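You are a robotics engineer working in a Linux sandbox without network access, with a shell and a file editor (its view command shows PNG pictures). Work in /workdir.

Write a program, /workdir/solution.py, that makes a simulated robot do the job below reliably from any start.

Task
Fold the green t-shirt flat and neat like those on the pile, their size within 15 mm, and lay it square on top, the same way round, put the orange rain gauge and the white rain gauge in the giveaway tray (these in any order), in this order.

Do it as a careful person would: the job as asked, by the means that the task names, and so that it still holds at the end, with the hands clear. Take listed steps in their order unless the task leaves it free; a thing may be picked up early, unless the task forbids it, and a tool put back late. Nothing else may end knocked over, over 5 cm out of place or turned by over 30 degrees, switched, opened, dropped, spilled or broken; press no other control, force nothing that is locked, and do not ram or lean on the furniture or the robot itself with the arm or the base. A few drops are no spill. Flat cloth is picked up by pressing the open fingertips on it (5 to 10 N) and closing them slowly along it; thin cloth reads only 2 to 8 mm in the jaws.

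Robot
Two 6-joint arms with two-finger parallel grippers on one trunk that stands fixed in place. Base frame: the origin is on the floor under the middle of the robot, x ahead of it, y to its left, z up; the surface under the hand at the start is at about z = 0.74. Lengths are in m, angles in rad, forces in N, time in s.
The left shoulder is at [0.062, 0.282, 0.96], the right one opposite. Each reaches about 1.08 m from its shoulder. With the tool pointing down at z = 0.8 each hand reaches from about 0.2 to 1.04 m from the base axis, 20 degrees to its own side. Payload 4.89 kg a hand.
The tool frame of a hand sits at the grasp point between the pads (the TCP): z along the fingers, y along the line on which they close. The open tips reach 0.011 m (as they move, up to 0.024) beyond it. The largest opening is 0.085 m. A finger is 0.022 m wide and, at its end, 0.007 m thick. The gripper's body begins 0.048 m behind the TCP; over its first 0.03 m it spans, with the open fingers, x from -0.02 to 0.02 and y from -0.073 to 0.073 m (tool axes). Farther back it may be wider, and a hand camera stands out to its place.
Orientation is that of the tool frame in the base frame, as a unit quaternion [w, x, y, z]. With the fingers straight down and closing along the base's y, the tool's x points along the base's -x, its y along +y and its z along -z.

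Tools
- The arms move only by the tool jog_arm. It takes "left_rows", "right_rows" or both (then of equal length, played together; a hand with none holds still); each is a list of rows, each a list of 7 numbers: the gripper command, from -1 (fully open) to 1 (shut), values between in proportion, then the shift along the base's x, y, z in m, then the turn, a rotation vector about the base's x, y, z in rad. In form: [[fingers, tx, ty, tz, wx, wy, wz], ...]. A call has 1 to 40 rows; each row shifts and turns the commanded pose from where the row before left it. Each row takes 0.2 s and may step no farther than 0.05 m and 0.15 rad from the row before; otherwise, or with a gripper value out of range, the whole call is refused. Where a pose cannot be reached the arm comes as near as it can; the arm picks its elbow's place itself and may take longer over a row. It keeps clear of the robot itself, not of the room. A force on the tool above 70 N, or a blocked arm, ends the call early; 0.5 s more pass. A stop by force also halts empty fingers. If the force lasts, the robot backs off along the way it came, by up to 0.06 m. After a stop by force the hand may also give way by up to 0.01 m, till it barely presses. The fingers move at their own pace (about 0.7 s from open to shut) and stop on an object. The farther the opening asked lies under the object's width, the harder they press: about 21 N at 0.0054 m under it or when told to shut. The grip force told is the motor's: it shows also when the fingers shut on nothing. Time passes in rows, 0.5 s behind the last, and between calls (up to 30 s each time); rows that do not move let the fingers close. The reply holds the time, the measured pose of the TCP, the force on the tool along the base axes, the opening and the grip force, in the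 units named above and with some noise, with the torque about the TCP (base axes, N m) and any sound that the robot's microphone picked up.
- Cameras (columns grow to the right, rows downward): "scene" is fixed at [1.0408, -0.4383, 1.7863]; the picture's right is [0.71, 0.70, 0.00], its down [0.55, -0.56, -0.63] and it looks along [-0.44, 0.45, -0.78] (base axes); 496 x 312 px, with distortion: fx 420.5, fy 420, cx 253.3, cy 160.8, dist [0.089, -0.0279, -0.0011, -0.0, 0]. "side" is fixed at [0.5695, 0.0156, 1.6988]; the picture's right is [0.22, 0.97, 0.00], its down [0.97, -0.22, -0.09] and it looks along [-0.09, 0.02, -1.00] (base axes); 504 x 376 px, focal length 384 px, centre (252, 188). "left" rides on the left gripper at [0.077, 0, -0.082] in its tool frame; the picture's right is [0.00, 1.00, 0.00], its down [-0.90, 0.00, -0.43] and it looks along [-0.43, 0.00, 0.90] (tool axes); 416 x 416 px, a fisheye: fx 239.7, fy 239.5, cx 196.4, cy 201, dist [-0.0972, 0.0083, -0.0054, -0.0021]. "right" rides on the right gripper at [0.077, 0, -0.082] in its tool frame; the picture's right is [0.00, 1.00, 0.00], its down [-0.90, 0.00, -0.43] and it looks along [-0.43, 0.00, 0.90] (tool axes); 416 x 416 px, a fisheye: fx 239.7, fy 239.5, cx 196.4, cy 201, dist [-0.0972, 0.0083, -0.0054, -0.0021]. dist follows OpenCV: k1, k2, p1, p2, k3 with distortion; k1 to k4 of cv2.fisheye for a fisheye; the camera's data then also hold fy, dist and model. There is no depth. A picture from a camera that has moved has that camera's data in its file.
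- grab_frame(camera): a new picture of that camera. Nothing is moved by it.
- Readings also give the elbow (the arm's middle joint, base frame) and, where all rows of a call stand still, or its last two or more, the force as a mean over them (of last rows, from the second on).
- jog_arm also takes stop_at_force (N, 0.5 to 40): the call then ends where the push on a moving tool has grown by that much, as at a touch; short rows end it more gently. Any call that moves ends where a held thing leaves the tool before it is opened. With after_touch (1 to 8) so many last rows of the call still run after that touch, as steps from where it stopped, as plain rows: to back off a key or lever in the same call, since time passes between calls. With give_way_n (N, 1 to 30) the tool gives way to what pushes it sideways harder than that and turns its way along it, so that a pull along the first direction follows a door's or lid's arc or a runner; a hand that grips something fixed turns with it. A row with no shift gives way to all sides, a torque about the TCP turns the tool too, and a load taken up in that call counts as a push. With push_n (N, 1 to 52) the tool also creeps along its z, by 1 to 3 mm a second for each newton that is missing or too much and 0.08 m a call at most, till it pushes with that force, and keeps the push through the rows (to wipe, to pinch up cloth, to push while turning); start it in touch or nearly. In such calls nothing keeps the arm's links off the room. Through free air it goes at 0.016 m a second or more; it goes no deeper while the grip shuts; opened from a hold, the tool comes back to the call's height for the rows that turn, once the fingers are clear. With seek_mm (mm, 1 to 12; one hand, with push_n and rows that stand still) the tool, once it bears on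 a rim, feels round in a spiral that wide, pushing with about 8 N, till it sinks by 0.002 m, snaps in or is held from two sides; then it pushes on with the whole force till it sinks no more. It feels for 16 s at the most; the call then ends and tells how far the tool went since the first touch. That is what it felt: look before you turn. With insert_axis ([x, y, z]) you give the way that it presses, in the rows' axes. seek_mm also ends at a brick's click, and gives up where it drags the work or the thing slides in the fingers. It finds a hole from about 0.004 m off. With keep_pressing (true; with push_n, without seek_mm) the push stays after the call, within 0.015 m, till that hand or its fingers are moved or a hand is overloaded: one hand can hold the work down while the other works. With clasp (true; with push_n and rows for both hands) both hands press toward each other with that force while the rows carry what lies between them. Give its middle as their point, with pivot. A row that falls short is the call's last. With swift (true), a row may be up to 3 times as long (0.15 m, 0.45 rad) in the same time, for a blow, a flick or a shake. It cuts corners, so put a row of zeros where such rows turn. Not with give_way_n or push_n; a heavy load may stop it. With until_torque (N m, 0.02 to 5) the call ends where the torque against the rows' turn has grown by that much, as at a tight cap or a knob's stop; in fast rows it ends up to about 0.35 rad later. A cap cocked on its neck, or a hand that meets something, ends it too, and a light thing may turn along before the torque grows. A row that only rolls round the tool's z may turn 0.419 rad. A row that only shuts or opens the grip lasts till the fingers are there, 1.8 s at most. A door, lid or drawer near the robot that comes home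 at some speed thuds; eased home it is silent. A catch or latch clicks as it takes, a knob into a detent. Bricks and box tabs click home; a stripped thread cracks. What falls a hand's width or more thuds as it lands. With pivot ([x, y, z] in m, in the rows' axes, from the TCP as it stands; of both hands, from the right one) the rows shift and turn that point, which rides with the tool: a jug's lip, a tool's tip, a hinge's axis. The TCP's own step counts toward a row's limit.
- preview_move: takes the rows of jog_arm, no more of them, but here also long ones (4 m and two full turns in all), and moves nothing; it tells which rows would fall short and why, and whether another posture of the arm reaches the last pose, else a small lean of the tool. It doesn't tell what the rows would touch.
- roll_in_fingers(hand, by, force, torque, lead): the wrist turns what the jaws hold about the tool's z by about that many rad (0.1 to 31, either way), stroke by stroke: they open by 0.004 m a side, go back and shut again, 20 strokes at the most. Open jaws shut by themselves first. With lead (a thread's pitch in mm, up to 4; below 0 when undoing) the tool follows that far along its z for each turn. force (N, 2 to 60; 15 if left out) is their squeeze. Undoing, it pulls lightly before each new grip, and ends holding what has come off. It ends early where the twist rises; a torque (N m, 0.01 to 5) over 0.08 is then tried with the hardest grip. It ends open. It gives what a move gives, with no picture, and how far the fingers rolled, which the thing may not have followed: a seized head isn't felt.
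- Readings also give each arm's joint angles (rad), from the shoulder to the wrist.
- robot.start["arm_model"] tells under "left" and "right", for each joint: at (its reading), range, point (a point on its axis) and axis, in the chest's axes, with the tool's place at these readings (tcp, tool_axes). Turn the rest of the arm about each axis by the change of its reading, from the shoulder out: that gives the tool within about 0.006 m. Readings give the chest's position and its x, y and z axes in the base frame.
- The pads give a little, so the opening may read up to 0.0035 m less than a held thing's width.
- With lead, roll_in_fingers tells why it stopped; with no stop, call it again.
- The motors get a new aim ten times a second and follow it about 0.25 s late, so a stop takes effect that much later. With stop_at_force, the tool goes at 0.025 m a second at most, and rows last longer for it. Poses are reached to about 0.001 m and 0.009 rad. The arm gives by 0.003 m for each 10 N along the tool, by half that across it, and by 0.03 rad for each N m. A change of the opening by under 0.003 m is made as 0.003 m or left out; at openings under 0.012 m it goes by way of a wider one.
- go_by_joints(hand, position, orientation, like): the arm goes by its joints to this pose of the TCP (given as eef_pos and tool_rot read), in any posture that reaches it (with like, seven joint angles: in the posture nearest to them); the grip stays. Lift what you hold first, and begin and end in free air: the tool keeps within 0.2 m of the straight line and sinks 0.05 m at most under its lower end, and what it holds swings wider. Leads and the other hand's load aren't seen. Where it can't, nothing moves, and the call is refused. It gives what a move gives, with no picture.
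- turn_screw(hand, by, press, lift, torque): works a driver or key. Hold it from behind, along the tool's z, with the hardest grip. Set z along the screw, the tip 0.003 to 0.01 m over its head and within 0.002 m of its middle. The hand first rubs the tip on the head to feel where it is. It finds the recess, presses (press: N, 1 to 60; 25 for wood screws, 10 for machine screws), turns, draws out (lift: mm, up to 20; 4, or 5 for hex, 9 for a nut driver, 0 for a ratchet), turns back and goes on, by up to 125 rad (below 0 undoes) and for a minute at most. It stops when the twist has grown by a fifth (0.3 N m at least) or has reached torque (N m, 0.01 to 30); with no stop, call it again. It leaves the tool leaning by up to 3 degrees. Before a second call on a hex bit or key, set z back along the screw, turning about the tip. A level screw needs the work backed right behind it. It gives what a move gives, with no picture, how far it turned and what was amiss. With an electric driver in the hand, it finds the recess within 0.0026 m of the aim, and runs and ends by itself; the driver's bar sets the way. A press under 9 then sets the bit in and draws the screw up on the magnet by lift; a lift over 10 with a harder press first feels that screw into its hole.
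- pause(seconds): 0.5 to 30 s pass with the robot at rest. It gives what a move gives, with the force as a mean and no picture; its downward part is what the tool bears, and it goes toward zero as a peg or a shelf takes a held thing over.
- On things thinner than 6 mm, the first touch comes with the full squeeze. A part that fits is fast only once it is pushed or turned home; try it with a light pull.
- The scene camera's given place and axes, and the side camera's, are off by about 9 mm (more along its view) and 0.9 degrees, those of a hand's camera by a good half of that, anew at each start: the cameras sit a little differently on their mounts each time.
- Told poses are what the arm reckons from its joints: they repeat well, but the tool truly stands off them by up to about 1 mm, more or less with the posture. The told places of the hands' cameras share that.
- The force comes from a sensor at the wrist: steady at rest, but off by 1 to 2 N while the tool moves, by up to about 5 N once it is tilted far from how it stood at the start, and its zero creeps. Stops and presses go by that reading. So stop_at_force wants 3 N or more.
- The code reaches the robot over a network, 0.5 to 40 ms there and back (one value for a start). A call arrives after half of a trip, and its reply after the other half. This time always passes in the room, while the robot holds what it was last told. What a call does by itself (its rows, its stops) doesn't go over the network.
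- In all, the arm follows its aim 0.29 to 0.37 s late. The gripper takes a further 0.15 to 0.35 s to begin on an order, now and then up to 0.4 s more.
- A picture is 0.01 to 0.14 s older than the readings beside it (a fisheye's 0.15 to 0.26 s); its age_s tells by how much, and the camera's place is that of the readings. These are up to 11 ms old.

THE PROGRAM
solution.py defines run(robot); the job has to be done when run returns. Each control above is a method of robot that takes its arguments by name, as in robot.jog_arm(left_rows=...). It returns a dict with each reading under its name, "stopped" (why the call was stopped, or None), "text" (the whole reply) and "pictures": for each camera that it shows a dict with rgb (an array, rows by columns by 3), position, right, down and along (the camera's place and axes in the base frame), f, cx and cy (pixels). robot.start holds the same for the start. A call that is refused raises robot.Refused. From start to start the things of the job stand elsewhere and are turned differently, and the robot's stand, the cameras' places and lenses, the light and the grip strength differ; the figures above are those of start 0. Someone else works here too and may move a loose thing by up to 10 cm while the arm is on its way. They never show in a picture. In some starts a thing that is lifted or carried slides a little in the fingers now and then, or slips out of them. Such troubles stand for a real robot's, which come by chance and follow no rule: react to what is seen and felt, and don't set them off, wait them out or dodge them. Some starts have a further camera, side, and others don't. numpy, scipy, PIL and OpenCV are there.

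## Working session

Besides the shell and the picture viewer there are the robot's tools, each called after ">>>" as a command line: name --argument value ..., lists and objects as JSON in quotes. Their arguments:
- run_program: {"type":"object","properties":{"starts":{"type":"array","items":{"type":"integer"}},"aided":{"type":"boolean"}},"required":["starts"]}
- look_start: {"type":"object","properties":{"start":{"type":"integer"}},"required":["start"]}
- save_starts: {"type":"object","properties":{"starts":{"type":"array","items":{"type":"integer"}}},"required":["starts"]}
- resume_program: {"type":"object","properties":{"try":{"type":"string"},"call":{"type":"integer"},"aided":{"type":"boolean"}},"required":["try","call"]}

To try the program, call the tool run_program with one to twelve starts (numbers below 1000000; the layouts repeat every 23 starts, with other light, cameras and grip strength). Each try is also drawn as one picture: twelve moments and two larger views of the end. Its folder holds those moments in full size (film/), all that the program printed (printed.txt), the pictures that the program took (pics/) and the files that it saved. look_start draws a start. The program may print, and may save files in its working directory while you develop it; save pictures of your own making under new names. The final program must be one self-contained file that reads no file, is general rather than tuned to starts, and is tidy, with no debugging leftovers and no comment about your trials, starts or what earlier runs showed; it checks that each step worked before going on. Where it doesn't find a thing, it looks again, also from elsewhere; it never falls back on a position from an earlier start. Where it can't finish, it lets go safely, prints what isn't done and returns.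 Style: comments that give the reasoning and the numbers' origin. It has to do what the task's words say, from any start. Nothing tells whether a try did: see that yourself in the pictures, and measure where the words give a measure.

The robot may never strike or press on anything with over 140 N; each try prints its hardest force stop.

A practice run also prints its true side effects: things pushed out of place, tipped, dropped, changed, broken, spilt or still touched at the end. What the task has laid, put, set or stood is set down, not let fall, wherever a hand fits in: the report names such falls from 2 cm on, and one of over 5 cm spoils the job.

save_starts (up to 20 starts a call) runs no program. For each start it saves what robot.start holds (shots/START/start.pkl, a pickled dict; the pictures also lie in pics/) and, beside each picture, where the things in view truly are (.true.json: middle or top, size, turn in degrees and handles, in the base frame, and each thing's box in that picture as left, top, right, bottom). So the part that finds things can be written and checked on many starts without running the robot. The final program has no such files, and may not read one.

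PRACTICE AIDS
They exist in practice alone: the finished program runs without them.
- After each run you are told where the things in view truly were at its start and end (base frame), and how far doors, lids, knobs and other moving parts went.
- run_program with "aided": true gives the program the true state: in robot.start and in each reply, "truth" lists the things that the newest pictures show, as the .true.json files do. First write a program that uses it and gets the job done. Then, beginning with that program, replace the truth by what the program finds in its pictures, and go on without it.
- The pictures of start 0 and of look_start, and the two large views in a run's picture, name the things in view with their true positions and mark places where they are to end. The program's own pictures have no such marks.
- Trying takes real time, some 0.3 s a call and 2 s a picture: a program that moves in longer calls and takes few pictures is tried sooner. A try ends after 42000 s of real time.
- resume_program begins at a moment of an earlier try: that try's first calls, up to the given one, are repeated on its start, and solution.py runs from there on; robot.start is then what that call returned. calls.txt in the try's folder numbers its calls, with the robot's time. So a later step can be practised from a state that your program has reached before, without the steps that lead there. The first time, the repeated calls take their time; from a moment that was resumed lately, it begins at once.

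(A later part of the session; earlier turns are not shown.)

```bash
cd /workdir && cat dev/base.py dev/plan.py
```

```text
import re
import time
import cv2
import numpy as np
from scipy.spatial.transform import Rotation, Slerp

HANDS = ("left", "right")
SIDE = {"left": 1.0, "right": -1.0}
OTHER = {"left": "right", "right": "left"}
UP = np.array([0.0, 0.0, 1.0])
MAX_OPENING = 0.085
ROW_TIME = 0.2
TIPS = 0.023  # nearly shut fingers end this far beyond the TCP

# Arm geometry, read off robot.start["arm_model"].
BASE = {h: np.array([0.06, 0.42 * SIDE[h], 0.96]) for h in HANDS}
UPPER_ARM, FOREARM, WRIST_OFFSET, WRIST_LINK, TOOL_LENGTH = 0.425, 0.392, 0.134, 0.1, 0.242
JOINT_LOW = np.array([-2.967, -1.658, 0.035, -1.152, -2.967, -3.054])
JOINT_HIGH = np.array([2.967, 1.955, 2.862, 4.765, 2.967, 3.054])
FINGERS_DOWN = Rotation.from_quat([0, 1, 0, 0])


def unit(v):
    v = np.asarray(v, float)
    return v / (np.linalg.norm(v) + 1e-12)


def heading(angle):
    return np.array([np.cos(angle), np.sin(angle)])


def angle_of(v):
    return float(np.arctan2(v[1], v[0]))


def wrap(angle):
    return (angle + np.pi) % (2 * np.pi) - np.pi


def at(xy, z):
    return np.array([xy[0], xy[1], z], float)


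def tool_rotation(yaw, lean=0.0, toward=0.0):
    """Fingers down, turned by yaw, then leaned so that they point `lean` rad toward a heading."""
    axis = np.array([np.sin(toward), -np.cos(toward), 0.0])
    return Rotation.from_rotvec(axis * lean) * Rotation.from_euler("z", yaw) * FINGERS_DOWN


def arm_posture(hand, position, rotation, flipped=False):
    """Joint angles and (elbow, wrist, wrist end) of the elbow-up posture, or None if out of reach."""
    side, axes = SIDE[hand], rotation.as_matrix()
    end = position - TOOL_LENGTH * axes[:, 2] - BASE[hand]
    radius = np.hypot(end[0], end[1])
    if radius < WRIST_OFFSET + 0.02:
        return None
    pan = angle_of(end) + side * np.arcsin(WRIST_OFFSET / radius)
    out, across = at(heading(pan), 0), at(heading(pan + np.pi / 2), 0)
    link = unit(np.cross(axes[:, 2], across)) * (-1 if flipped else 1)
    wrist = end - WRIST_LINK * link
    r, z = wrist @ out, wrist[2]
    cosine = (r * r + z * z - UPPER_ARM ** 2 - FOREARM ** 2) / (2 * UPPER_ARM * FOREARM)
    if abs(cosine) > 1:
        return None
    bend = np.arccos(cosine)
    lift = np.arctan2(r, z) - np.arctan2(FOREARM * np.sin(bend), UPPER_ARM + FOREARM * cosine)
    pitch = np.arctan2(-link[2], link @ out)
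    q4 = (lift + bend - pitch + 1.35) % (2 * np.pi) - 1.35
    q5 = wrap(np.pi / 2 + side * np.arctan2(axes[:, 2] @ across, axes[:, 2] @ np.cross(across, link)))
    q6 = side * np.arctan2(-axes[:, 1] @ link, -axes[:, 0] @ link)
    joints = np.array([-side * pan, lift, bend, q4, q5, q6])
    elbow = UPPER_ARM * (np.sin(lift) * out + np.cos(lift) * UP)
    return joints, BASE[hand] + np.array([elbow, r * out + z * UP, end])


def pose(position, yaw=0.0, lean=(0.0, 0.0)):
    """A tool pose as six numbers: place, yaw (not wrapped) and the lean as a horizontal vector."""
    return np.array([*position, yaw, *lean], float)


def rotation_of(p):
    return tool_rotation(p[3], np.hypot(p[4], p[5]), angle_of(p[4:]))


def shifted(p, dx=0.0, dy=0.0, dz=0.0):
    return p + np.array([dx, dy, dz, 0, 0, 0])


def outward(hand, xy):
    """Heading of the arm's plane when its tool is over xy."""
    d = np.asarray(xy[:2]) - BASE[hand][:2]
    return angle_of(d) + SIDE[hand] * np.arcsin(WRIST_OFFSET / max(np.linalg.norm(d), 0.2))


def reachable(hand, p, bend=0.3):
    found = arm_posture(hand, p[:3], rotation_of(p))
    if found is None:
        return False
    q = found[0]
    return bool(q[2] > bend and np.all(q > JOINT_LOW + 0.06) and np.all(q < JOINT_HIGH - 0.06)
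                and abs(p[3] - outward(hand, p)) < 3.2)


def advanced(p, distance):
    """The pose moved along its fingers."""
    return shifted(p, *rotation_of(p).apply(distance * UP))


def leaned(hand, position, yaw, lean=(0.0, 0.0), beyond=0.0):
    """The pose that the arm reaches with the least further lean (outward, or inward near its base), or None.
    position is that of the point which lies `beyond` the TCP."""
    way = heading(outward(hand, position)) * np.sign(np.linalg.norm(position[:2] - BASE[hand][:2]) - 0.5)
    for more in np.arange(0, 1.3, 0.05):
        p = advanced(pose(position, yaw, lean + more * way), -beyond)
        if reachable(hand, p):
            return p
    return None


def project(cam, points):
    d = np.asarray(points, float) - cam["position"]
    x, y, z = d @ cam["right"], d @ cam["down"], d @ cam["along"]
    k = cam.get("dist", np.zeros(5))
    if cam.get("model") == "fisheye":
        r = np.hypot(x, y) + 1e-12
        t = np.arctan2(r, z)
        ok, t2 = t < 1.0, t * t
        scale = t * (1 + t2 * (k[0] + t2 * (k[1] + t2 * (k[2] + t2 * k[3])))) / r
        u, v = x * scale, y * scale
    else:
        u, v = x / np.maximum(z, 1e-3), y / np.maximum(z, 1e-3)
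        r2 = u * u + v * v
        ok, scale = (z > 0.05) & (r2 < 1.5), 1 + r2 * (k[0] + r2 * (k[1] + r2 * k[4]))
        u, v = (u * scale + 2 * k[2] * u * v + k[3] * (r2 + 2 * u * u),
                v * scale + k[2] * (r2 + 2 * v * v) + 2 * k[3] * u * v)
    return np.stack([np.where(ok, cam["cx"] + cam["f"] * u, -9),
                     np.where(ok, cam["cy"] + cam.get("fy", cam["f"]) * v, -9)], -1)


class Grid:
    """A raster on the table, drawn as the robot sees it: ahead is up, left is left."""

    def __init__(self, x0, x1, y0, y1, step):
        self.corner, self.step = np.array([x1, y1]), step
        self.shape = (int(round((x1 - x0) / step)), int(round((y1 - y0) / step)))
        self.xy = self.corner - step * np.moveaxis(np.indices(self.shape), 0, -1)

    def pixel(self, xy):
        return ((self.corner - np.asarray(xy)[..., :2]) / self.step)[..., ::-1]

    def place(self, pixel):
        return self.corner - self.step * np.asarray(pixel, float)[..., ::-1]

    def view(self, cam, z, image=None):
        uv = project(cam, np.dstack([self.xy, np.full(self.shape, z)])).astype(np.float32)
        return cv2.remap(cam["rgb"] if image is None else image, uv[..., 0], uv[..., 1], cv2.INTER_LINEAR)


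def green(rgb):
    r, g, b = np.moveaxis(rgb.astype(np.float32), -1, 0)
    return (g > 1.5 * b + 4) & (g > 1.05 * r)


class Arms:
    def __init__(self, robot):
        self.robot, self.state = robot, robot.start
        self.opening = {h: robot.start[h + "_grip_width"] for h in HANDS}
        self.yaw = {h: 0.0 for h in HANDS}
        self.verbose = True

    def rotation(self, hand):
        w, x, y, z = self.state[hand + "_tool_rot"]
        return Rotation.from_quat([x, y, z, w])

    def pose(self, hand):
        rotation = self.rotation(hand)
        z = rotation.apply(UP)
        lean = np.arccos(np.clip(-z[2], -1, 1)) * unit(z[:2])
        upright = tool_rotation(0, np.linalg.norm(lean), angle_of(lean))
        yaw = -(upright.inv() * rotation).as_rotvec()[2]
        joints = self.state[hand + "_joint angles"]
        near = SIDE[hand] * (joints[6] - joints[0])
        return pose(self.state[hand + "_eef_pos"], near + wrap(yaw - near), lean)

    def width(self, hand):
        return self.state[hand + "_grip_width"]

    def force(self, hand):
        return np.array(self.state[hand + "_wrist_force"])

    def jog(self, rows, **options):
        t, c = time.time(), self.state["clock"]
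        self.state = self.robot.jog_arm(**{h + "_rows": np.array(r).tolist() for h, r in rows.items()}, **options)
        if self.verbose:
            print("  jog t=%.1f (%.1f, real %.0f)" % (self.state["clock"], self.state["clock"] - c, time.time() - t),
                  *["%s %s F%s w%.4f" % (h[0], self.pose(h).round(3), self.force(h), self.width(h)) for h in rows],
                  (self.state["stopped"] or "")[:90], flush=True)
        return self.state["stopped"]

    def move(self, *steps, speed=0.24, **options):
        """Steps are dicts: a pose under a hand's name, an opening under "left_grip" or "right_grip",
        and "speed" or a least "time". Returns the reason of a stop, or None."""
        hands = [h for h in HANDS if any(h in s or h + "_grip" in s for s in steps)]
        now = {h: self.pose(h) for h in hands}
        opening = dict(self.opening)
        rows, asked = {h: [] for h in hands}, []
        stretch = 3 if options.get("swift") else 1
        for number, step in enumerate(steps):
            goal = {h: step.get(h, now[h]) for h in hands}
            pace = min(step.get("speed", speed) * ROW_TIME, 0.049 * stretch)
            count = max([1, step.get("time", 0) / ROW_TIME - 1e-6]
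                        + [np.linalg.norm((goal[h] - now[h])[:3]) / pace for h in hands]
                        + [np.linalg.norm((goal[h] - now[h])[3:]) / (0.14 * stretch) for h in hands])
            count = int(np.ceil(count))
            before = dict(opening)
            for i in range(count):
                for h in hands:
                    a, b = (now[h] + (goal[h] - now[h]) * k / count for k in (i, i + 1))
                    target = step.get(h + "_grip", before[h])
                    opening[h] = before[h] + (target - before[h]) * (i + 1) / count if step.get("ramp") else target
                    turn = (rotation_of(b) * rotation_of(a).inv()).as_rotvec()
                    rows[h].append([np.clip(1 - 2 * opening[h] / MAX_OPENING, -1, 1), *(b - a)[:3], *turn])
                asked.append((number, dict(opening)))
            now = goal
        for first in range(0, len(asked), 40):
            stopped = self.jog({h: rows[h][first:first + 40] for h in hands}, **options)
            row = re.search(r"row (\d+)", stopped or "")
            number, self.opening = asked[min(first + (int(row.group(1)) if row else 40), len(asked)) - 1]
            if stopped:
                self.left_over = steps[number:]
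                return stopped
        # An arm that would meet the other one, or cannot reach, halts without a word.
        if any(np.linalg.norm((self.pose(h) - now[h])[:3]) > 0.025 for h in hands):
            return "an arm fell short"
        return None

    def picture(self, camera):
        reply = self.robot.grab_frame(camera=camera)
        self.truth = reply.get("truth")
        cam = dict(reply["pictures"][camera])
        for key in ("position", "right", "down", "along"):
            cam[key] = np.array(cam[key], float)
        return cam
from see import *
CLEARANCE = 0.028


def xyz(point, z):
    return np.array([point.real, point.imag, z])


def direction(z):
    return z / (abs(z) + 1e-12)


def limbs(hand, p):
    """Middles and radii of balls that cover the fingers, the hand, its camera, the wrist and the forearm."""
    rotation = rotation_of(p)
    joints, (elbow, wrist, end) = arm_posture(hand, p[:3], rotation)
    knee = wrist - SIDE[hand] * WRIST_OFFSET * at(heading(np.pi / 2 - SIDE[hand] * joints[0]), 0)
    tip, root, left, right, neck, camera = p[:3] + rotation.apply(
        [[0, 0, 0], [0, 0, -0.04], [0, -0.035, -0.07], [0, 0.035, -0.07], [0, 0, -0.11], [0.077, 0, -0.1]])
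    parts = [(tip, root, 3, 0.034), (left, right, 3, 0.03), (neck, end, 7, 0.042), (camera, camera, 1, 0.025),
             (end, knee, 5, 0.05), (knee, wrist, 5, 0.05), (wrist, elbow, 12, 0.05)]
    return np.vstack([np.c_[np.linspace(a, b, count), np.full(count, radius)] for a, b, count, radius in parts])


def gap(first, second):
    return np.min(np.linalg.norm(first[:, None, :3] - second[:, :3], axis=-1) - first[:, None, 3] - second[:, 3])


def least_gap(poses):
    """The least distance between the arms along straight moves through poses (pairs by hand)."""
    least = 1.0
    for a, b in zip(poses, poses[1:]):
        for k in np.linspace(0.125, 1, 8):
            between = {h: a[h] + k * (b[h] - a[h]) for h in HANDS}
            if all(arm_posture(h, p[:3], rotation_of(p)) for h, p in between.items()):
                least = min(least, gap(*[limbs(h, between[h]) for h in HANDS]))
    return least


def pinch_options(hand, point, closing, surface, turn, shift):
    """Costs and poses for pinching cloth. The tool leans only about the line on which the fingers close,
    so both tips bear on the cloth; where that is not enough, that line swivels."""
    options = []
    for swivel in (0, 0.4, -0.4, 0.8, -0.8, 1.2, -1.2, 1.57):
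        for half_turns in (-1, 0, 1):
            yaw = wrap(np.angle(closing) - np.pi / 2 + swivel) + half_turns * np.pi
            twist = max(abs(yaw - outward(hand, vec(point))), abs(yaw + turn - outward(hand, vec(point + shift))))
            for lean in (0, 0.17, -0.17, 0.34, -0.34, 0.5, -0.5, -0.65) if twist < 2.8 else ():
                # A leaning tip, 0.022 wide, meets the cloth with its corner.
                tips = pose(xyz(point, surface - 0.0005 + 0.008 * abs(np.sin(lean))), yaw, lean * heading(yaw))
                options.append((abs(swivel) + 0.8 * abs(lean) + 0.1 * twist, advanced(tips, -TIPS + 0.001)))
    return sorted(options, key=lambda option: option[0])


def plan_pinch(targets, surface, turn=0.0, shift=0.0, standing=None):
    """The cheapest poses for one or two hands that are in reach and clear of each other, or None.
    targets holds (point, closing direction) by hand; the wrists keep room for the turn and shift to come;
    standing is the pose of a hand that stays."""
    options = {h: pinch_options(h, *targets[h], surface, turn, shift) if h in targets else [(0, standing)]
               for h in HANDS}
    known = {}

    def balls(hand, k):
        if (hand, k) not in known:
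            p = options[hand][k][1]
            fits = hand not in targets or reachable(hand, p) and reachable(hand, shifted(p, dz=0.08), 0.15)
            known[hand, k] = limbs(hand, p) if fits else None
        return known[hand, k]

    costs = np.add.outer(*[[option[0] for option in options[h]] for h in HANDS])
    for i, j in zip(*np.unravel_index(np.argsort(costs, axis=None, kind="stable"), costs.shape)):
        left, right = balls("left", i), balls("right", j)
        if left is not None and right is not None and gap(left, right) > CLEARANCE:
            return {h: options[h][k][1] for h, k in zip(HANDS, (i, j)) if h in targets}
    return None
```

```bash
cd /workdir && cat dev/see.py
```

```text
from base import *
from scipy import ndimage
from scipy.optimize import least_squares
TABLE = 0.74
AXES = ("right", "down", "along")


def chroma(rgb):
    """Shares of red, green and blue, which shadows hardly change."""
    rgb = cv2.GaussianBlur(rgb.astype(np.float32), (0, 0), 0.8) + 3
    return np.moveaxis(rgb / rgb.sum(-1, keepdims=True), -1, 0)


def blobs(mask, least=1):
    """The connected parts of a mask, largest first."""
    labels, count = ndimage.label(mask)
    sizes = np.bincount(labels.ravel())[1:]
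    return [labels == k + 1 for k in np.argsort(-sizes) if sizes[k] >= least]


def around(xy, radius, step):
    return Grid(xy[0] - radius, xy[0] + radius, xy[1] - radius, xy[1] + radius, step)


def prints(grid, view):
    """The dark drop prints that lie inside green cloth, as masks."""
    cloth = green(view)
    r, g, b = chroma(view)
    return blobs(ndimage.binary_fill_holes(cloth) & (b > 0.5 * (np.median(b[cloth]) + 0.45)),
                 0.0012 / grid.step ** 2) if cloth.any() else []


def drop_pose(points):
    """Middle and direction of a drop print; the drop's point shows the way to the collar."""
    middle = points.mean(0)
    axis = np.linalg.svd(points - middle, full_matrices=False)[2][0]
    return middle, axis * np.sign(np.sum(((points - middle) @ axis) ** 3))


def drop_mark(cam, xy, z):
    grid = around(xy, 0.1, 0.001)
    found = prints(grid, grid.view(cam, z))
    if not found:
        return None
    return drop_pose(grid.xy[found[0]])


def remounted(cam, error):
    """The camera shifted and turned by an error that is given along its own axes."""
    axes = np.array([cam[k] for k in AXES]).T
    turned = axes @ Rotation.from_rotvec(error[3:]).as_matrix()
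    return {**cam, "position": cam["position"] + axes @ error[:3], **dict(zip(AXES, turned.T))}


def fit_mount(sightings, guess):
    """Mount error of a hand camera and the place of one mark, from the mark's pixels in many poses."""
    def misfit(x):
        pixels = [project(remounted(cam, x[:6]), x[6:]) - pixel for cam, pixel in sightings]
        return np.concatenate([np.ravel(pixels) / 0.3, x[:3] / 0.005, x[3:6] / 0.009])
    fit = least_squares(misfit, np.r_[np.zeros(6), guess], loss="soft_l1", f_scale=2, x_scale=0.01)
    return fit.x[:6], fit.x[6:], 0.3 * np.sqrt(np.mean(fit.fun[:-6] ** 2))


def cx(xy):
    return xy[..., 0] + 1j * xy[..., 1]


def vec(z):
    return np.stack([np.real(z), np.imag(z)], -1)


def resampled(points, step):
    """A closed polygon (complex numbers) as points at equal steps."""
    points = np.append(points, points[0])
    run = np.r_[0, np.cumsum(np.abs(np.diff(points)))]
    return np.interp(np.arange(0, run[-1] - step / 2, step), run, points)


# The flat shirt as complex numbers: real toward the collar, imaginary to its left, 0 between the collar's points.
HALF_OUTLINE = np.array([-0.019, -0.014 + 0.03j, 0.058j, -0.05 + 0.149j, -0.135 + 0.265j, -0.213 + 0.195j,
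                         -0.197 + 0.167j, -0.478 + 0.168j])
SHOULDER, SLEEVE_TIP, HEM_CORNER = HALF_OUTLINE[[3, 4, 7]]
DROP, LETTERING = -0.139, -0.197
STEP = 0.002
PATTERN = resampled(np.r_[HALF_OUTLINE, HALF_OUTLINE[:0:-1].conj()], STEP)
# Stretches of that outline, by distance along it from the neck.
COLLAR_PIECE, SLEEVE_PIECE, HEM_PIECE = (-0.11, 0.11), (-0.075, 0.37), (0.62, 0.81)


def mirrored(point, side):
    return point.real + 1j * side * point.imag


def cloth_mask(view):
    """Green cloth with its print; the edge lies halfway between the table's colour and the cloth's."""
    sure = green(view)
    if sure.sum() < 50:
        return sure
    _, g, b = np.moveaxis(view.astype(np.float32), -1, 0)
    tint = cv2.GaussianBlur(g - b, (0, 0), 0.8)
    rim = ndimage.binary_dilation(sure, iterations=12) & ~ndimage.binary_dilation(sure, iterations=6)
    edge = tint > 0.5 * (np.median(tint[sure]) + np.median(tint[rim]))
    mask = sure | (edge & ndimage.binary_dilation(sure, iterations=4))
    return ndimage.binary_fill_holes(ndimage.binary_opening(mask))


class Shape:
    """The shirt as seen from above: its points, its outline and its print."""

    def __init__(self, grid, view, mask):
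        self.grid, self.view, self.mask = grid, view, mask
        self.points = cx(grid.xy[mask])
        self.middle, self.area = self.points.mean(), len(self.points) * grid.step ** 2
        contour = max(cv2.findContours(mask.astype(np.uint8), cv2.RETR_EXTERNAL, cv2.CHAIN_APPROX_NONE)[0], key=len)
        line = ndimage.gaussian_filter1d(grid.place(contour[:, 0]), 1.5, axis=0, mode="wrap")
        self.line = resampled(cx(line), STEP)
        drops = [d for d in prints(grid, view) if (d & mask).any()]
        self.drop, self.drop_way = cx(np.array(drop_pose(grid.xy[drops[0]]))) if drops else (None, None)
        self.dark = np.sum(mask & (view[..., 2] > view[..., 1]) & (view[..., 1] < np.median(view[mask][:, 1]))) * grid.step ** 2

    def lettering(self):
        """The middle of the line of small letters under the drop and the way from it to the collar, or None.
        The letters are not resolved, but their line is bluer than the cloth 8 mm above and below it."""
        if self.drop is None:
            return None
        ways, below = self.drop_way * np.exp(1j * np.arange(-0.3, 0.3, 0.005)), np.arange(0.035, 0.078, 0.001)
        places = self.drop + ways[:, None, None] * (1j * np.linspace(-0.07, 0.07, 57) - below[:, None])
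        columns, rows = np.moveaxis(self.grid.pixel(vec(places)), -1, 0)
        blue = np.sort(ndimage.map_coordinates(chroma(self.view)[2], [rows, columns], order=1))[..., :45].mean(-1)
        ridge = blue[:, 8:-8] - np.maximum(blue[:, :-16], blue[:, 16:])
        i, j = np.unravel_index(np.argmax(ridge), ridge.shape)
        return (self.drop - ways[i] * below[j + 8], ways[i]) if ridge[i, j] > 0.01 else None

    def matches(self, piece, side=1):
        """Origin, turn and misfit of the pattern with that piece laid on each stretch of the outline."""
        first, last = sorted(int(round(side * end / STEP)) for end in piece)
        part = PATTERN[np.arange(first, last) % len(PATTERN)]
        windows = self.line[(np.arange(len(self.line))[:, None] + np.arange(len(part))) % len(self.line)]
        middles, shape = windows.mean(1), part - part.mean()
        turns = (windows - middles[:, None]) @ shape.conj()
        turns /= np.abs(turns)
        misfit = np.sqrt(np.mean(np.abs(windows - middles[:, None] - turns[:, None] * shape) ** 2, 1))
        return middles - turns * part.mean(), turns, misfit

    def collar(self):
        """The pattern's place by the collar, and the misfit; a print that shows must agree with it."""
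        origins, turns, misfit = self.matches(COLLAR_PIECE)
        if self.drop is not None:
            misfit = misfit + 0.2 * np.maximum(np.abs(origins + turns * DROP - self.drop) - 0.025, 0)
        k = np.argmin(misfit)
        return origins[k], turns[k], misfit[k]

    def hem(self, side, origin, turn):
        """The hem's corner on that side, near where the collar says that it should be."""
        origins, turns, misfit = self.matches(HEM_PIECE, side)
        corner = mirrored(HEM_CORNER, side)
        corners = origins + turns * corner
        off = np.abs(np.abs(corners - origin) - abs(corner))
        misfit = misfit + 0.1 * np.maximum(off - 0.03, 0) + 0.1 * np.maximum(np.abs(np.angle(turns / turn)) - 0.45, 0)
        k = np.argmin(misfit)
        return origins[k], turns[k], misfit[k]

    def sleeve(self):
        """The side of the flattest sleeve, and the pattern's place by it."""
        found = []
        for side in (1, -1):
            origins, turns, misfit = self.matches(SLEEVE_PIECE, side)
            k = np.argmin(misfit)
            found.append((side, origins[k], turns[k], misfit[k]))
        return min(found, key=lambda f: f[3])

    def tip(self, way, near=None):
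        """The farthest point that way (within 3 cm of near, if given), and the way from it into the cloth."""
        line = self.line if near is None else self.line[np.argsort(np.abs(self.line - near))[:30]]
        tip = line[np.argmax((line / way).real)]
        inward = self.points[np.abs(self.points - tip) < 0.04].mean() - tip
        return tip, inward / abs(inward)

    def box(self, way):
        """Middle, long direction (the one nearest to way) and size of the least rectangle round the cloth."""
        turn = np.exp(1j * np.radians(cv2.minAreaRect((vec(self.line) * 1e3).astype(np.float32))[2]))
        turn *= 1j ** np.round(np.angle(way / turn) / (np.pi / 2))
        line = self.line / turn
        low, high = complex(line.real.min(), line.imag.min()), complex(line.real.max(), line.imag.max())
        return turn * (low + high) / 2, turn, high - low

    def ends(self, point, way):
        """Where the line through point enters and leaves the cloth, in the order of way."""
        line = (self.line - point) / way
        along = line.real[np.abs(line.imag) < 1.5 * STEP]
        return (point + way * along.min(), point + way * along.max()) if len(along) else (point, point)

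    def edge(self, origin, out, half):
        """The line fitted to the edge that lies outward from origin: its middle, its normal and its largest bow."""
        across = np.linspace(-half, half, 21)
        depth = np.array([((self.ends(origin + 1j * out * a, out)[1] - origin) / out).real for a in across])
        slope, offset = np.polyfit(across, depth, 1)
        return origin + out * offset, out * np.exp(-1j * np.arctan(slope)), np.abs(depth - offset - slope * across).max()
```

```bash
cd /workdir && cat dev/cloth.py
```

```text
from plan import *
STILL = {"time": 0.4}
PILE_TOP = 0.802
PILE_PRINT_Z, PILE_PRINT = 0.795, -0.027 + 0.005j
PLY = 0.0015
WIDTH, LENGTH = 0.213, 0.24
SEAM = HEM_CORNER.imag


class Setback(Exception):
    """A step did not work out; the caller lets go, looks again and goes on from what it sees."""


class Cloth:
    def __init__(self, arms, near, left, mount, pile):
        self.arms, self.near, self.left, self.mount = arms, near, left, mount
        self.home = self.pile = pile
        self.spot = complex(min(near + 0.25, 0.83), max(np.clip(left - 0.55, -0.08, 0.1), pile[0].imag + 0.47))
        self.grid = Grid(near - 0.08, near + 0.65, self.spot.imag - 0.48, self.spot.imag + 0.45, 0.0015)
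        self.held = {}

    # Moving

    def move(self, *steps, **options):
        """Cloth shifting in the jaws can read as a loss; the opening tells whether it is one."""
        if any(p is None for step in steps for p in step.values()):
            raise Setback("a pose is out of reach")
        for _ in range(3):
            stopped = self.arms.move(*steps, **options)
            if not stopped:
                return
            if "left the tool" not in stopped or any(self.arms.width(h) < PLY for h in self.held):
                break
            steps = self.arms.left_over
        raise Setback(stopped)

    def travel(self, goals, *then, **grips):
        """Free hands go to their goals, together or one after the other, whichever keeps them farthest apart."""
        if any(p is None for p in goals.values()):
            raise Setback("a pose is out of reach")
        now = {h: self.arms.pose(h) for h in HANDS}
        plans = [[goals]] + [[{h: goals[h]}, goals] for h in goals if len(goals) == 2]
        steps = max(plans, key=lambda plan: min(least_gap([now] + [{**now, **step} for step in plan]), 0.05))
        self.move(*[{**step, **grips, "speed": 0.55} for step in steps], *then, swift=True)

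    def pinch(self, targets, surface=TABLE, turn=0.0, shift=0.0, opening=0.045):
        """Press the tips on the cloth (the arm's give makes that about 8 N) and close them along it."""
        standing = [self.arms.pose(h) for h in HANDS if h not in targets]
        poses = plan_pinch(targets, surface, turn, shift, *standing)
        if poses is None:
            raise Setback("no way to reach the cloth there")
        for deeper in (0, 0.002):
            def above(dz):
                return {h: shifted(p, dz=dz - deeper) for h, p in poses.items()}
            self.travel(above(0.08), above(0.018), {**above(0), "time": 0.4}, {h + "_grip": 0 for h in poses},
                        **{h + "_grip": opening for h in poses})
            if all(self.arms.width(h) > PLY for h in poses):
                self.held.update(poses)
                return
            self.release(poses)
        raise Setback("the fingers found no cloth")

    def release(self, hands=HANDS, opening=0.038):
        """Open, and draw the fingers back along themselves, which leaves the pinched fold where it lies."""
        for hand in hands:
            self.held.pop(hand, None)
        back = {h: advanced(self.arms.pose(h), -0.035) for h in hands}
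        self.move({h + "_grip": opening for h in hands}, {**back, "speed": 0.175},
                  {**{h: leaned(h, p[:3] + 0.05 * UP, p[3], p[4:]) for h, p in back.items()}, "speed": 0.4}, swift=True)

    def holding(self):
        """The middle between the two pinches, and the way from the right one to the left one."""
        left, right = (cx(advanced(self.held[h], TIPS)) for h in HANDS)
        return (left + right) / 2, left - right

    def carried(self, middle, line, z, tilt=0.0, lean=0j):
        """Poses with the fingertips at the ends of line; the tools turn along with the cloth."""
        turn = direction(line / self.holding()[1])
        for apart in (0, 0.1, 0.2, 0.3):
            poses = {h: leaned(h, xyz(middle + SIDE[h] * line / 2, z - SIDE[h] * tilt / 2), p[3] + np.angle(turn),
                               vec(cx(p[4:]) * turn + lean + (h == "right") * apart * direction(line)), TIPS)
                     for h, p in self.held.items()}
            if any(p is None for p in poses.values()) or gap(*[limbs(h, poses[h]) for h in HANDS]) > CLEARANCE:
                break
        return poses

    def swung(self, first, last, tilt=0.0):
        """Steps from one (middle, line, height) to another along which the hands keep their distance."""
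        (a, line, low), (b, end, high) = first, last
        shares = np.linspace(0, 1, 2 + int(abs(np.angle(end / line)) / 0.35 + abs(b - a) / 0.3))[1:]
        return [self.carried(a + k * (b - a), line * (end / line) ** k, low + k * (high - low), k * tilt) for k in shares]

    def hang(self, middle, line, z, tilt=0.0, first=0.1):
        """Lift the cloth to hang there, or as near to there as the arms reach; returns where."""
        while middle.real > 0.3 and any(p is None for p in self.carried(middle + 0.02, line, z, tilt).values()):
            middle -= 0.02
        start, was = self.holding()
        raised = start + 0.2 * (middle - start), was * direction(line / was) ** 0.1, TABLE + first
        self.move(self.carried(*raised), *self.swung(raised, (middle, line, z), tilt), {"time": 0.2}, speed=0.3, swift=True)
        return middle

    def drag_down(self, start, line, way, depth, slide, tilt=0.0, lean=0.0):
        """Lower hanging cloth at 45 degrees, so that it lies down behind the hands without a wrinkle;
        the further slide draws the layers straight. Fingers that lean back lay the pinched fold down flat."""
        goal = start + way * (depth + slide)
        self.move(self.carried(start, line, TABLE + depth, tilt),
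                  self.carried(goal - 0.07 * way, line, TABLE + 0.052, lean=-lean * way),
                  {**self.carried(goal, line, TABLE + 0.012, lean=-lean * way), "speed": 0.12})

    # Looking

    def picture(self, point, z):
        """The right hand's picture from above a point; the left hand stands aside unless it holds cloth."""
        goals = {"right": leaned("right", xyz(point, z), 0)}
        if not self.held:
            goals["left"] = pose(xyz(complex(max(self.spot.real - 0.05, 0.5), self.spot.imag + 0.45), 1.02))
        self.travel(goals, STILL, right_grip=MAX_OPENING)
        return remounted(self.arms.picture("right"), self.mount)

    def shape(self, cam, z=TABLE + 0.004):
        view = self.grid.view(cam, z)
        middle, way = self.pile
        off_pile = (cx(self.grid.xy) - middle) / way
        found = blobs(cloth_mask(view) & ((np.abs(off_pile.real) > 0.15) | (np.abs(off_pile.imag) > 0.135)), 4000)
        if not found:
            raise Setback("the shirt is not to be seen")
        return Shape(self.grid, view, found[0])

    def look(self, point=None, height=1.13, z=TABLE + 0.004):
        return self.shape(self.picture(self.spot - 0.02 if point is None else point, height), z)

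    # Spreading the shirt

    def shake_out(self, tip, inward):
        """Hung from a sleeve's tip, the shirt's lowest point is the opposite corner of the hem. Laid down by
        these two it shows the other sleeve; hung from that sleeve and the hem's corner it falls open."""
        spot = self.spot
        self.pinch({"right": (tip + 0.016 * inward, 1j * inward)})

        def right(dy, z):
            return {"right": leaned("right", xyz(spot - 0.02 + 1j * dy, z), 0)}
        self.move({"right": shifted(self.held["right"], dz=0.08)},
                  {**right(0.1, 1.36), "left": pose(xyz(spot - 0.05 + 0.47j, 1.05)), "speed": 0.4}, {"time": 0.6},
                  {**right(0.0, 1.25), "speed": 0.3}, {**right(-0.26, 1.165), "speed": 0.3},
                  {**right(-0.4, 0.98), "left": leaned("left", xyz(spot + 0.03 + 0.08j, 1.1), 0), "speed": 0.3},
                  {"time": 0.2}, swift=True)
        tip, inward = self.shape(self.arms.picture("left")).tip(1j)
        self.pinch({"left": (tip + 0.018 * inward, 1j * inward)})
        self.held = {h: pose(self.arms.pose(h)[:3]) for h in HANDS}
        start = self.hang(spot - 0.15 - 0.05j, 0.42j, 1.117)
        self.move(STILL, self.carried(start, 0.42j, 1.057),
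                  {**self.carried(start + 0.33, 0.42j, TABLE + 0.027), "speed": 0.25})
        self.release(["right"])
        self.move({"left": leaned("left", self.arms.pose("left")[:3], 0, (0, -0.4))}, swift=True)
        self.held["left"] = self.arms.pose("left")
        shirt = self.look(spot - 0.05 - 0.1j, 1.17)
        side, origin, turn, misfit = shirt.sleeve()
        guess = origin + turn * mirrored(SLEEVE_TIP, side)
        if misfit > 0.012 or guess.imag < start.imag:
            raise Setback("no free sleeve shows beside the hem")
        tip, inward = shirt.tip(turn * mirrored(0.1 + 1j, side), guess)
        self.pinch({"right": (tip + 0.018 * inward, 1j * inward)}, turn=np.angle(1j / (cx(self.held["left"]) - tip)))
        line, z = direction(0.28 + 1j), TABLE + 0.507
        start = self.hang(spot + 0.33 + 0.06j, 0.28 * line, z, 0.05)
        if self.arms.move(self.carried(start, 0.335 * line, z, 0.05), stop_at_force=3):
            line *= abs(cx(self.arms.pose("left") - self.arms.pose("right"))) - 0.03
        else:
            line *= 0.335
        self.drag_down(start, line, -1, 0.497, 0.033, tilt=0.05)
        self.release()

    def draw_nearer(self, tip, inward):
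        """The left hand draws a tip that the right one cannot reach toward the table's near edge."""
        self.move({"right": pose(xyz(self.spot - 0.1 - 0.35j, 1.05))}, speed=0.6, swift=True)
        self.pinch({"left": (tip + 0.016 * inward, 1j * inward)})
        p = self.held["left"]
        goal = complex(self.near + 0.08, min(tip.imag, 0.42 - self.near / 2.5))
        self.move({"left": shifted(p, dz=0.03)}, {"left": pose(xyz(goal, p[2] + 0.03), p[3])},
                  {"left": pose(xyz(goal, TABLE + 0.03), p[3])})
        self.release(["left"])

    def lay_by_shoulders(self, origin, turn, face_up):
        """Hung from its shoulders the shirt sheds every fold; it is then laid face up, collar to the right."""
        shoulder = -0.055 + 0.125j
        face = 1 if face_up else -1
        self.pinch({h: (origin + turn * mirrored(shoulder, SIDE[h] * face), turn) for h in HANDS},
                   turn=np.angle(1 / (1j * turn * face)))
        line = 2 * shoulder.imag + 0.005
        start = self.hang(self.spot + 0.26j, line, TABLE + 0.467)
        self.drag_down(start, line, -1j, 0.437, 0.033)
        self.release()

    # Folding

    def middle_line(self, shirt):
        """The pinches for the fold across the middle; None unless the shirt lies face up at its full width there."""
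        mark = shirt.lettering()
        if mark is None or abs(np.angle(mark[1] / np.exp(-0.5j))) > 1.6:
            return None
        way = mark[1]
        middle = mark[0] - way * (self.C["fold"] + LETTERING)
        ends = dict(zip(("right", "left"), shirt.ends(middle, 1j * way)))
        below = abs(shirt.ends(middle, way)[0] - middle)
        print("CHECK middle", [abs(end - middle) for end in ends.values()], below)
        if any(not -0.016 < abs(end - middle) - SEAM < 0.03 for end in ends.values()) or below < 0.1:
            return None
        points = {h: end - SIDE[h] * 0.02j * way for h, end in ends.items()}
        return {h: (p, way) for h, p in points.items()} if min(p.real for p in points.values()) > self.near + 0.01 else None

    def fold_half(self, line):
        """Pinched at both ends of a line and lifted, cloth hangs folded along it, and the fold is straight
        because it is taut. Laid down toward the hem, the lower half ends underneath."""
        self.pinch(line, opening=0.04, turn=np.angle(1 / (line["left"][0] - line["right"][0])))
        span, depth, slide = max(abs(self.holding()[1]), 2 * (SEAM - 0.018)), 0.23, self.C["slide"]
        fold = complex(min(self.near + 0.24, 0.82), self.spot.imag + 0.12)
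        start = self.hang(fold - 1j * (depth + slide), span, TABLE + 0.28, first=0.2)
        self.drag_down(start, span, 1j, depth, slide, lean=self.C["lean1"])
        self.release(opening=0.03)

    def halved(self, shirt):
        """Middle of the fold, way to the collar and length of a shirt that is well folded in half, else None."""
        mark = shirt.lettering()
        if mark is None:
            return None
        fold, out, bow = shirt.edge(mark[0], -mark[1], 0.11)
        if abs(fold - mark[0]) > 0.1:
            return None
        # The collar's points make the length; beside them the hem should show beyond the sloping shoulders.
        reach = np.array([abs(shirt.ends(fold + 1j * out * a, out)[0] - fold - 1j * out * a) for a in (-0.1, -0.058, 0.058, 0.1)])
        print("CHECK half", abs(fold - mark[0]), np.angle(-out / mark[1]), bow, reach, [abs(e - mark[0]) for e in shirt.ends(mark[0] + 0.03 * out, 1j * out)])
        if bow > 0.012 or abs(np.angle(-out / mark[1])) > 0.1 or abs(reach.max() - LENGTH - 0.004) > 0.025:
            return None
        return fold, -out, reach.max()

    def lay_on_pile(self, fold, way, length):
        """Hung from its left fold line the shirt is laid down in a Z: first the right sleeve and side, as far as
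        the pile's right edge, and then the body back over them, with the left sleeve and side trailing beneath."""
        C = self.C
        out, ends = 1j * way, {"left": 0.016, "right": length - 0.043}
        pile, pile_way = self.pile
        self.pinch({h: (fold + way * ends[h] + out * C["line"], out) for h in HANDS}, TABLE + 2 * PLY,
                   np.angle(pile_way / way), pile - fold, opening=0.04)
        start, span = self.holding()
        line, left = span * pile_way / way, 1j * pile_way
        middle = pile + pile_way * ((ends["left"] + ends["right"] - length) / 2)

        def over(across, height, lean=0.0):
            return self.carried(middle + across * left, line, PILE_TOP + height, lean=-lean * left)
        lifted = start - 0.2 * out, span, PILE_TOP + 0.39
        turn = C["turn"]
        self.move(self.carried(start - 0.03 * out, span, TABLE + 0.08), self.carried(*lifted),
                  *self.swung(lifted, (middle + (turn + 0.235) * left, line, lifted[2])), STILL, speed=0.3, swift=True)
        self.spy()
        self.move(over(turn + 0.235, 0.36), over(turn + 0.16, 0.33), over(turn, 0.17), {"time": 0.2},
                  over(-0.1, C["rise"]), over(C["end"] - 0.05, 0.05, C["lean2"]),
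                  {**over(C["end"], 0.022, C["lean2"]), "speed": 0.09}, speed=0.2)
        self.release(opening=0.03)

    def fold_shirt(self):
        """Look, do the step that fits what is seen, and look again."""
        shirt = self.look(self.heap + 0.02, 1.05)
        for _ in range(self.C["rounds"]):
            try:
                half, line = self.halved(shirt), self.middle_line(shirt)
                origin, turn, misfit = shirt.collar()
                if half:
                    self.half_look(half)
                    self.fetch_pile(shirt)
                    self.lay_on_pile(*half)
                    return
                if line and not self.C.pop("shoulders", 0):
                    self.fold_half(line)
                elif misfit < 0.006 and shirt.area > 0.12:
                    self.lay_by_shoulders(origin, turn, shirt.drop is not None or shirt.dark > 0.0003)
                else:
                    outer = shirt.line[shirt.line.imag > shirt.middle.imag] - shirt.middle
                    tip, inward = shirt.tip(direction(outer[np.argmax(np.abs(outer))]))
                    if abs(tip - cx(BASE["right"])) < 0.95:
                        self.shake_out(tip, inward)
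                    else:
                        self.draw_nearer(tip, inward)
            except Setback as setback:
                print("Starting over:", setback)
                self.release()
            shirt = self.look()
        raise Setback("the shirt would not fold")

    # The pile

    def find_print(self, point, z):
        mark = drop_mark(self.picture(point + 0.06, 1.06), vec(point), z)
        if mark is None:
            raise Setback("the print on the pile is not to be seen")
        return cx(mark[0]), cx(mark[1])

    def find_pile(self, near):
        point, way = self.find_print(near, PILE_PRINT_Z)
        way *= np.exp(-0.023j)
        self.pile = point - way * PILE_PRINT, way

    def fetch_pile(self, shirt):
        """It takes two hands to lay the shirt, so the pile slides to where both reach it."""
        home, home_way = self.home
        best = None
        for x in np.arange(max(self.near + 0.15, 0.5), self.near + 0.35, 0.02):
            for y in np.arange(home.imag, shirt.line.imag.min() - 0.15, 0.02):
                chord = complex(x, y) - home
                turn = np.clip(2 * np.angle(chord / (1j * home_way)), -abs(chord) / 0.6, abs(chord) / 0.6)
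                way = np.exp(1j * np.clip(np.angle(home_way) + turn, -0.35, 0.35))
                reach = abs(complex(x, y) + way * (-0.105 + 0.0j) - cx(BASE["left"]))
                cost = abs(chord) + 0.7 * abs(chord.real) + 10 * max(reach - 0.89, 0)
                if best is None or cost < best[0]:
                    best = cost, complex(x, y), way
        _, goal, goal_way = best
        middle, way = self.pile
        press = pose(xyz(middle - 0.03, PILE_TOP + 0.004))
        turn = goal_way / way
        there = pose(xyz(goal - 0.03 * turn, press[2]), np.angle(turn))
        self.move({"right": shifted(press, dz=0.08), "right_grip": MAX_OPENING, "speed": 0.4},
                  {"right": shifted(press, dz=0.015)}, {"right": press, "speed": 0.04})
        self.arms.move({"right": there}, speed=0.1, push_n=14)
        self.move({"right": shifted(self.arms.pose("right"), dz=0.1)})
        self.find_pile(goal)
        print("PILE", goal, np.angle(goal_way), self.pile[0], np.angle(self.pile[1]))

    def return_pile(self):
        """Two open fingers push the pile steadily along an arc; the shirt's print shows where it has got to."""
        middle, way = self.pile
        point, print_way = self.find_print(middle, PILE_TOP + 0.013)
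        offset, twist = (point - middle) / way, print_way / way
        print("ON PILE", offset, np.angle(twist))
        home, home_way = self.home
        for _ in range(5):
            error = (home - middle) / way
            if abs(error) < 0.008 and abs(np.angle(home_way / way)) < 0.06:
                return
            face = max((1, -1, 1j, -1j), key=lambda n: (error / n).real)
            half = (0.122 if face.imag == 0 else 0.1075) + 0.011
            length = abs(error) if abs(np.angle(error / face)) < 0.6 else (error / face).real
            length -= 0.05 * (length > 0.15)
            turn = np.clip(np.angle(home_way / way), -length / 0.5, length / 0.5)
            slip = np.clip(np.angle(error / face) - turn / 2, -0.2, 0.2)
            count = int(np.ceil(length / 0.03))
            normals = way * face * np.exp(1j * turn * np.arange(count + 1) / count)
            path = middle + np.r_[0, np.cumsum(normals[1:] + normals[:-1]) / 2 * np.exp(1j * slip) * length / count]
            poses = [advanced(pose(xyz(c - half * n, TABLE + 0.012), np.angle(n), 0.4 * vec(n)), -0.011) for c, n in zip(path, normals)]
            before, after = shifted(poses[0], *vec(-0.025 * normals[0])), shifted(poses[-1], *vec(-0.025 * normals[-1]))
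            self.travel({"right": shifted(before, dz=0.16)}, {"right": before})
            self.arms.move({"right": poses[0], "speed": 0.08}, *[{"right": p} for p in poses[1:]], speed=0.15)
            self.move({"right": after}, {"right": shifted(after, dz=0.14)})
            point, print_way = self.find_print(path[-1] + offset * normals[-1] / face, PILE_TOP + 0.013)
            way = print_way / twist
            middle = point - offset * way
            print("PUSH", face, length, "miss", (middle - path[-1]) / normals[-1], np.angle(way * face / normals[-1]), "left", home - middle, np.angle(home_way / way))
            self.pile = middle, way
```

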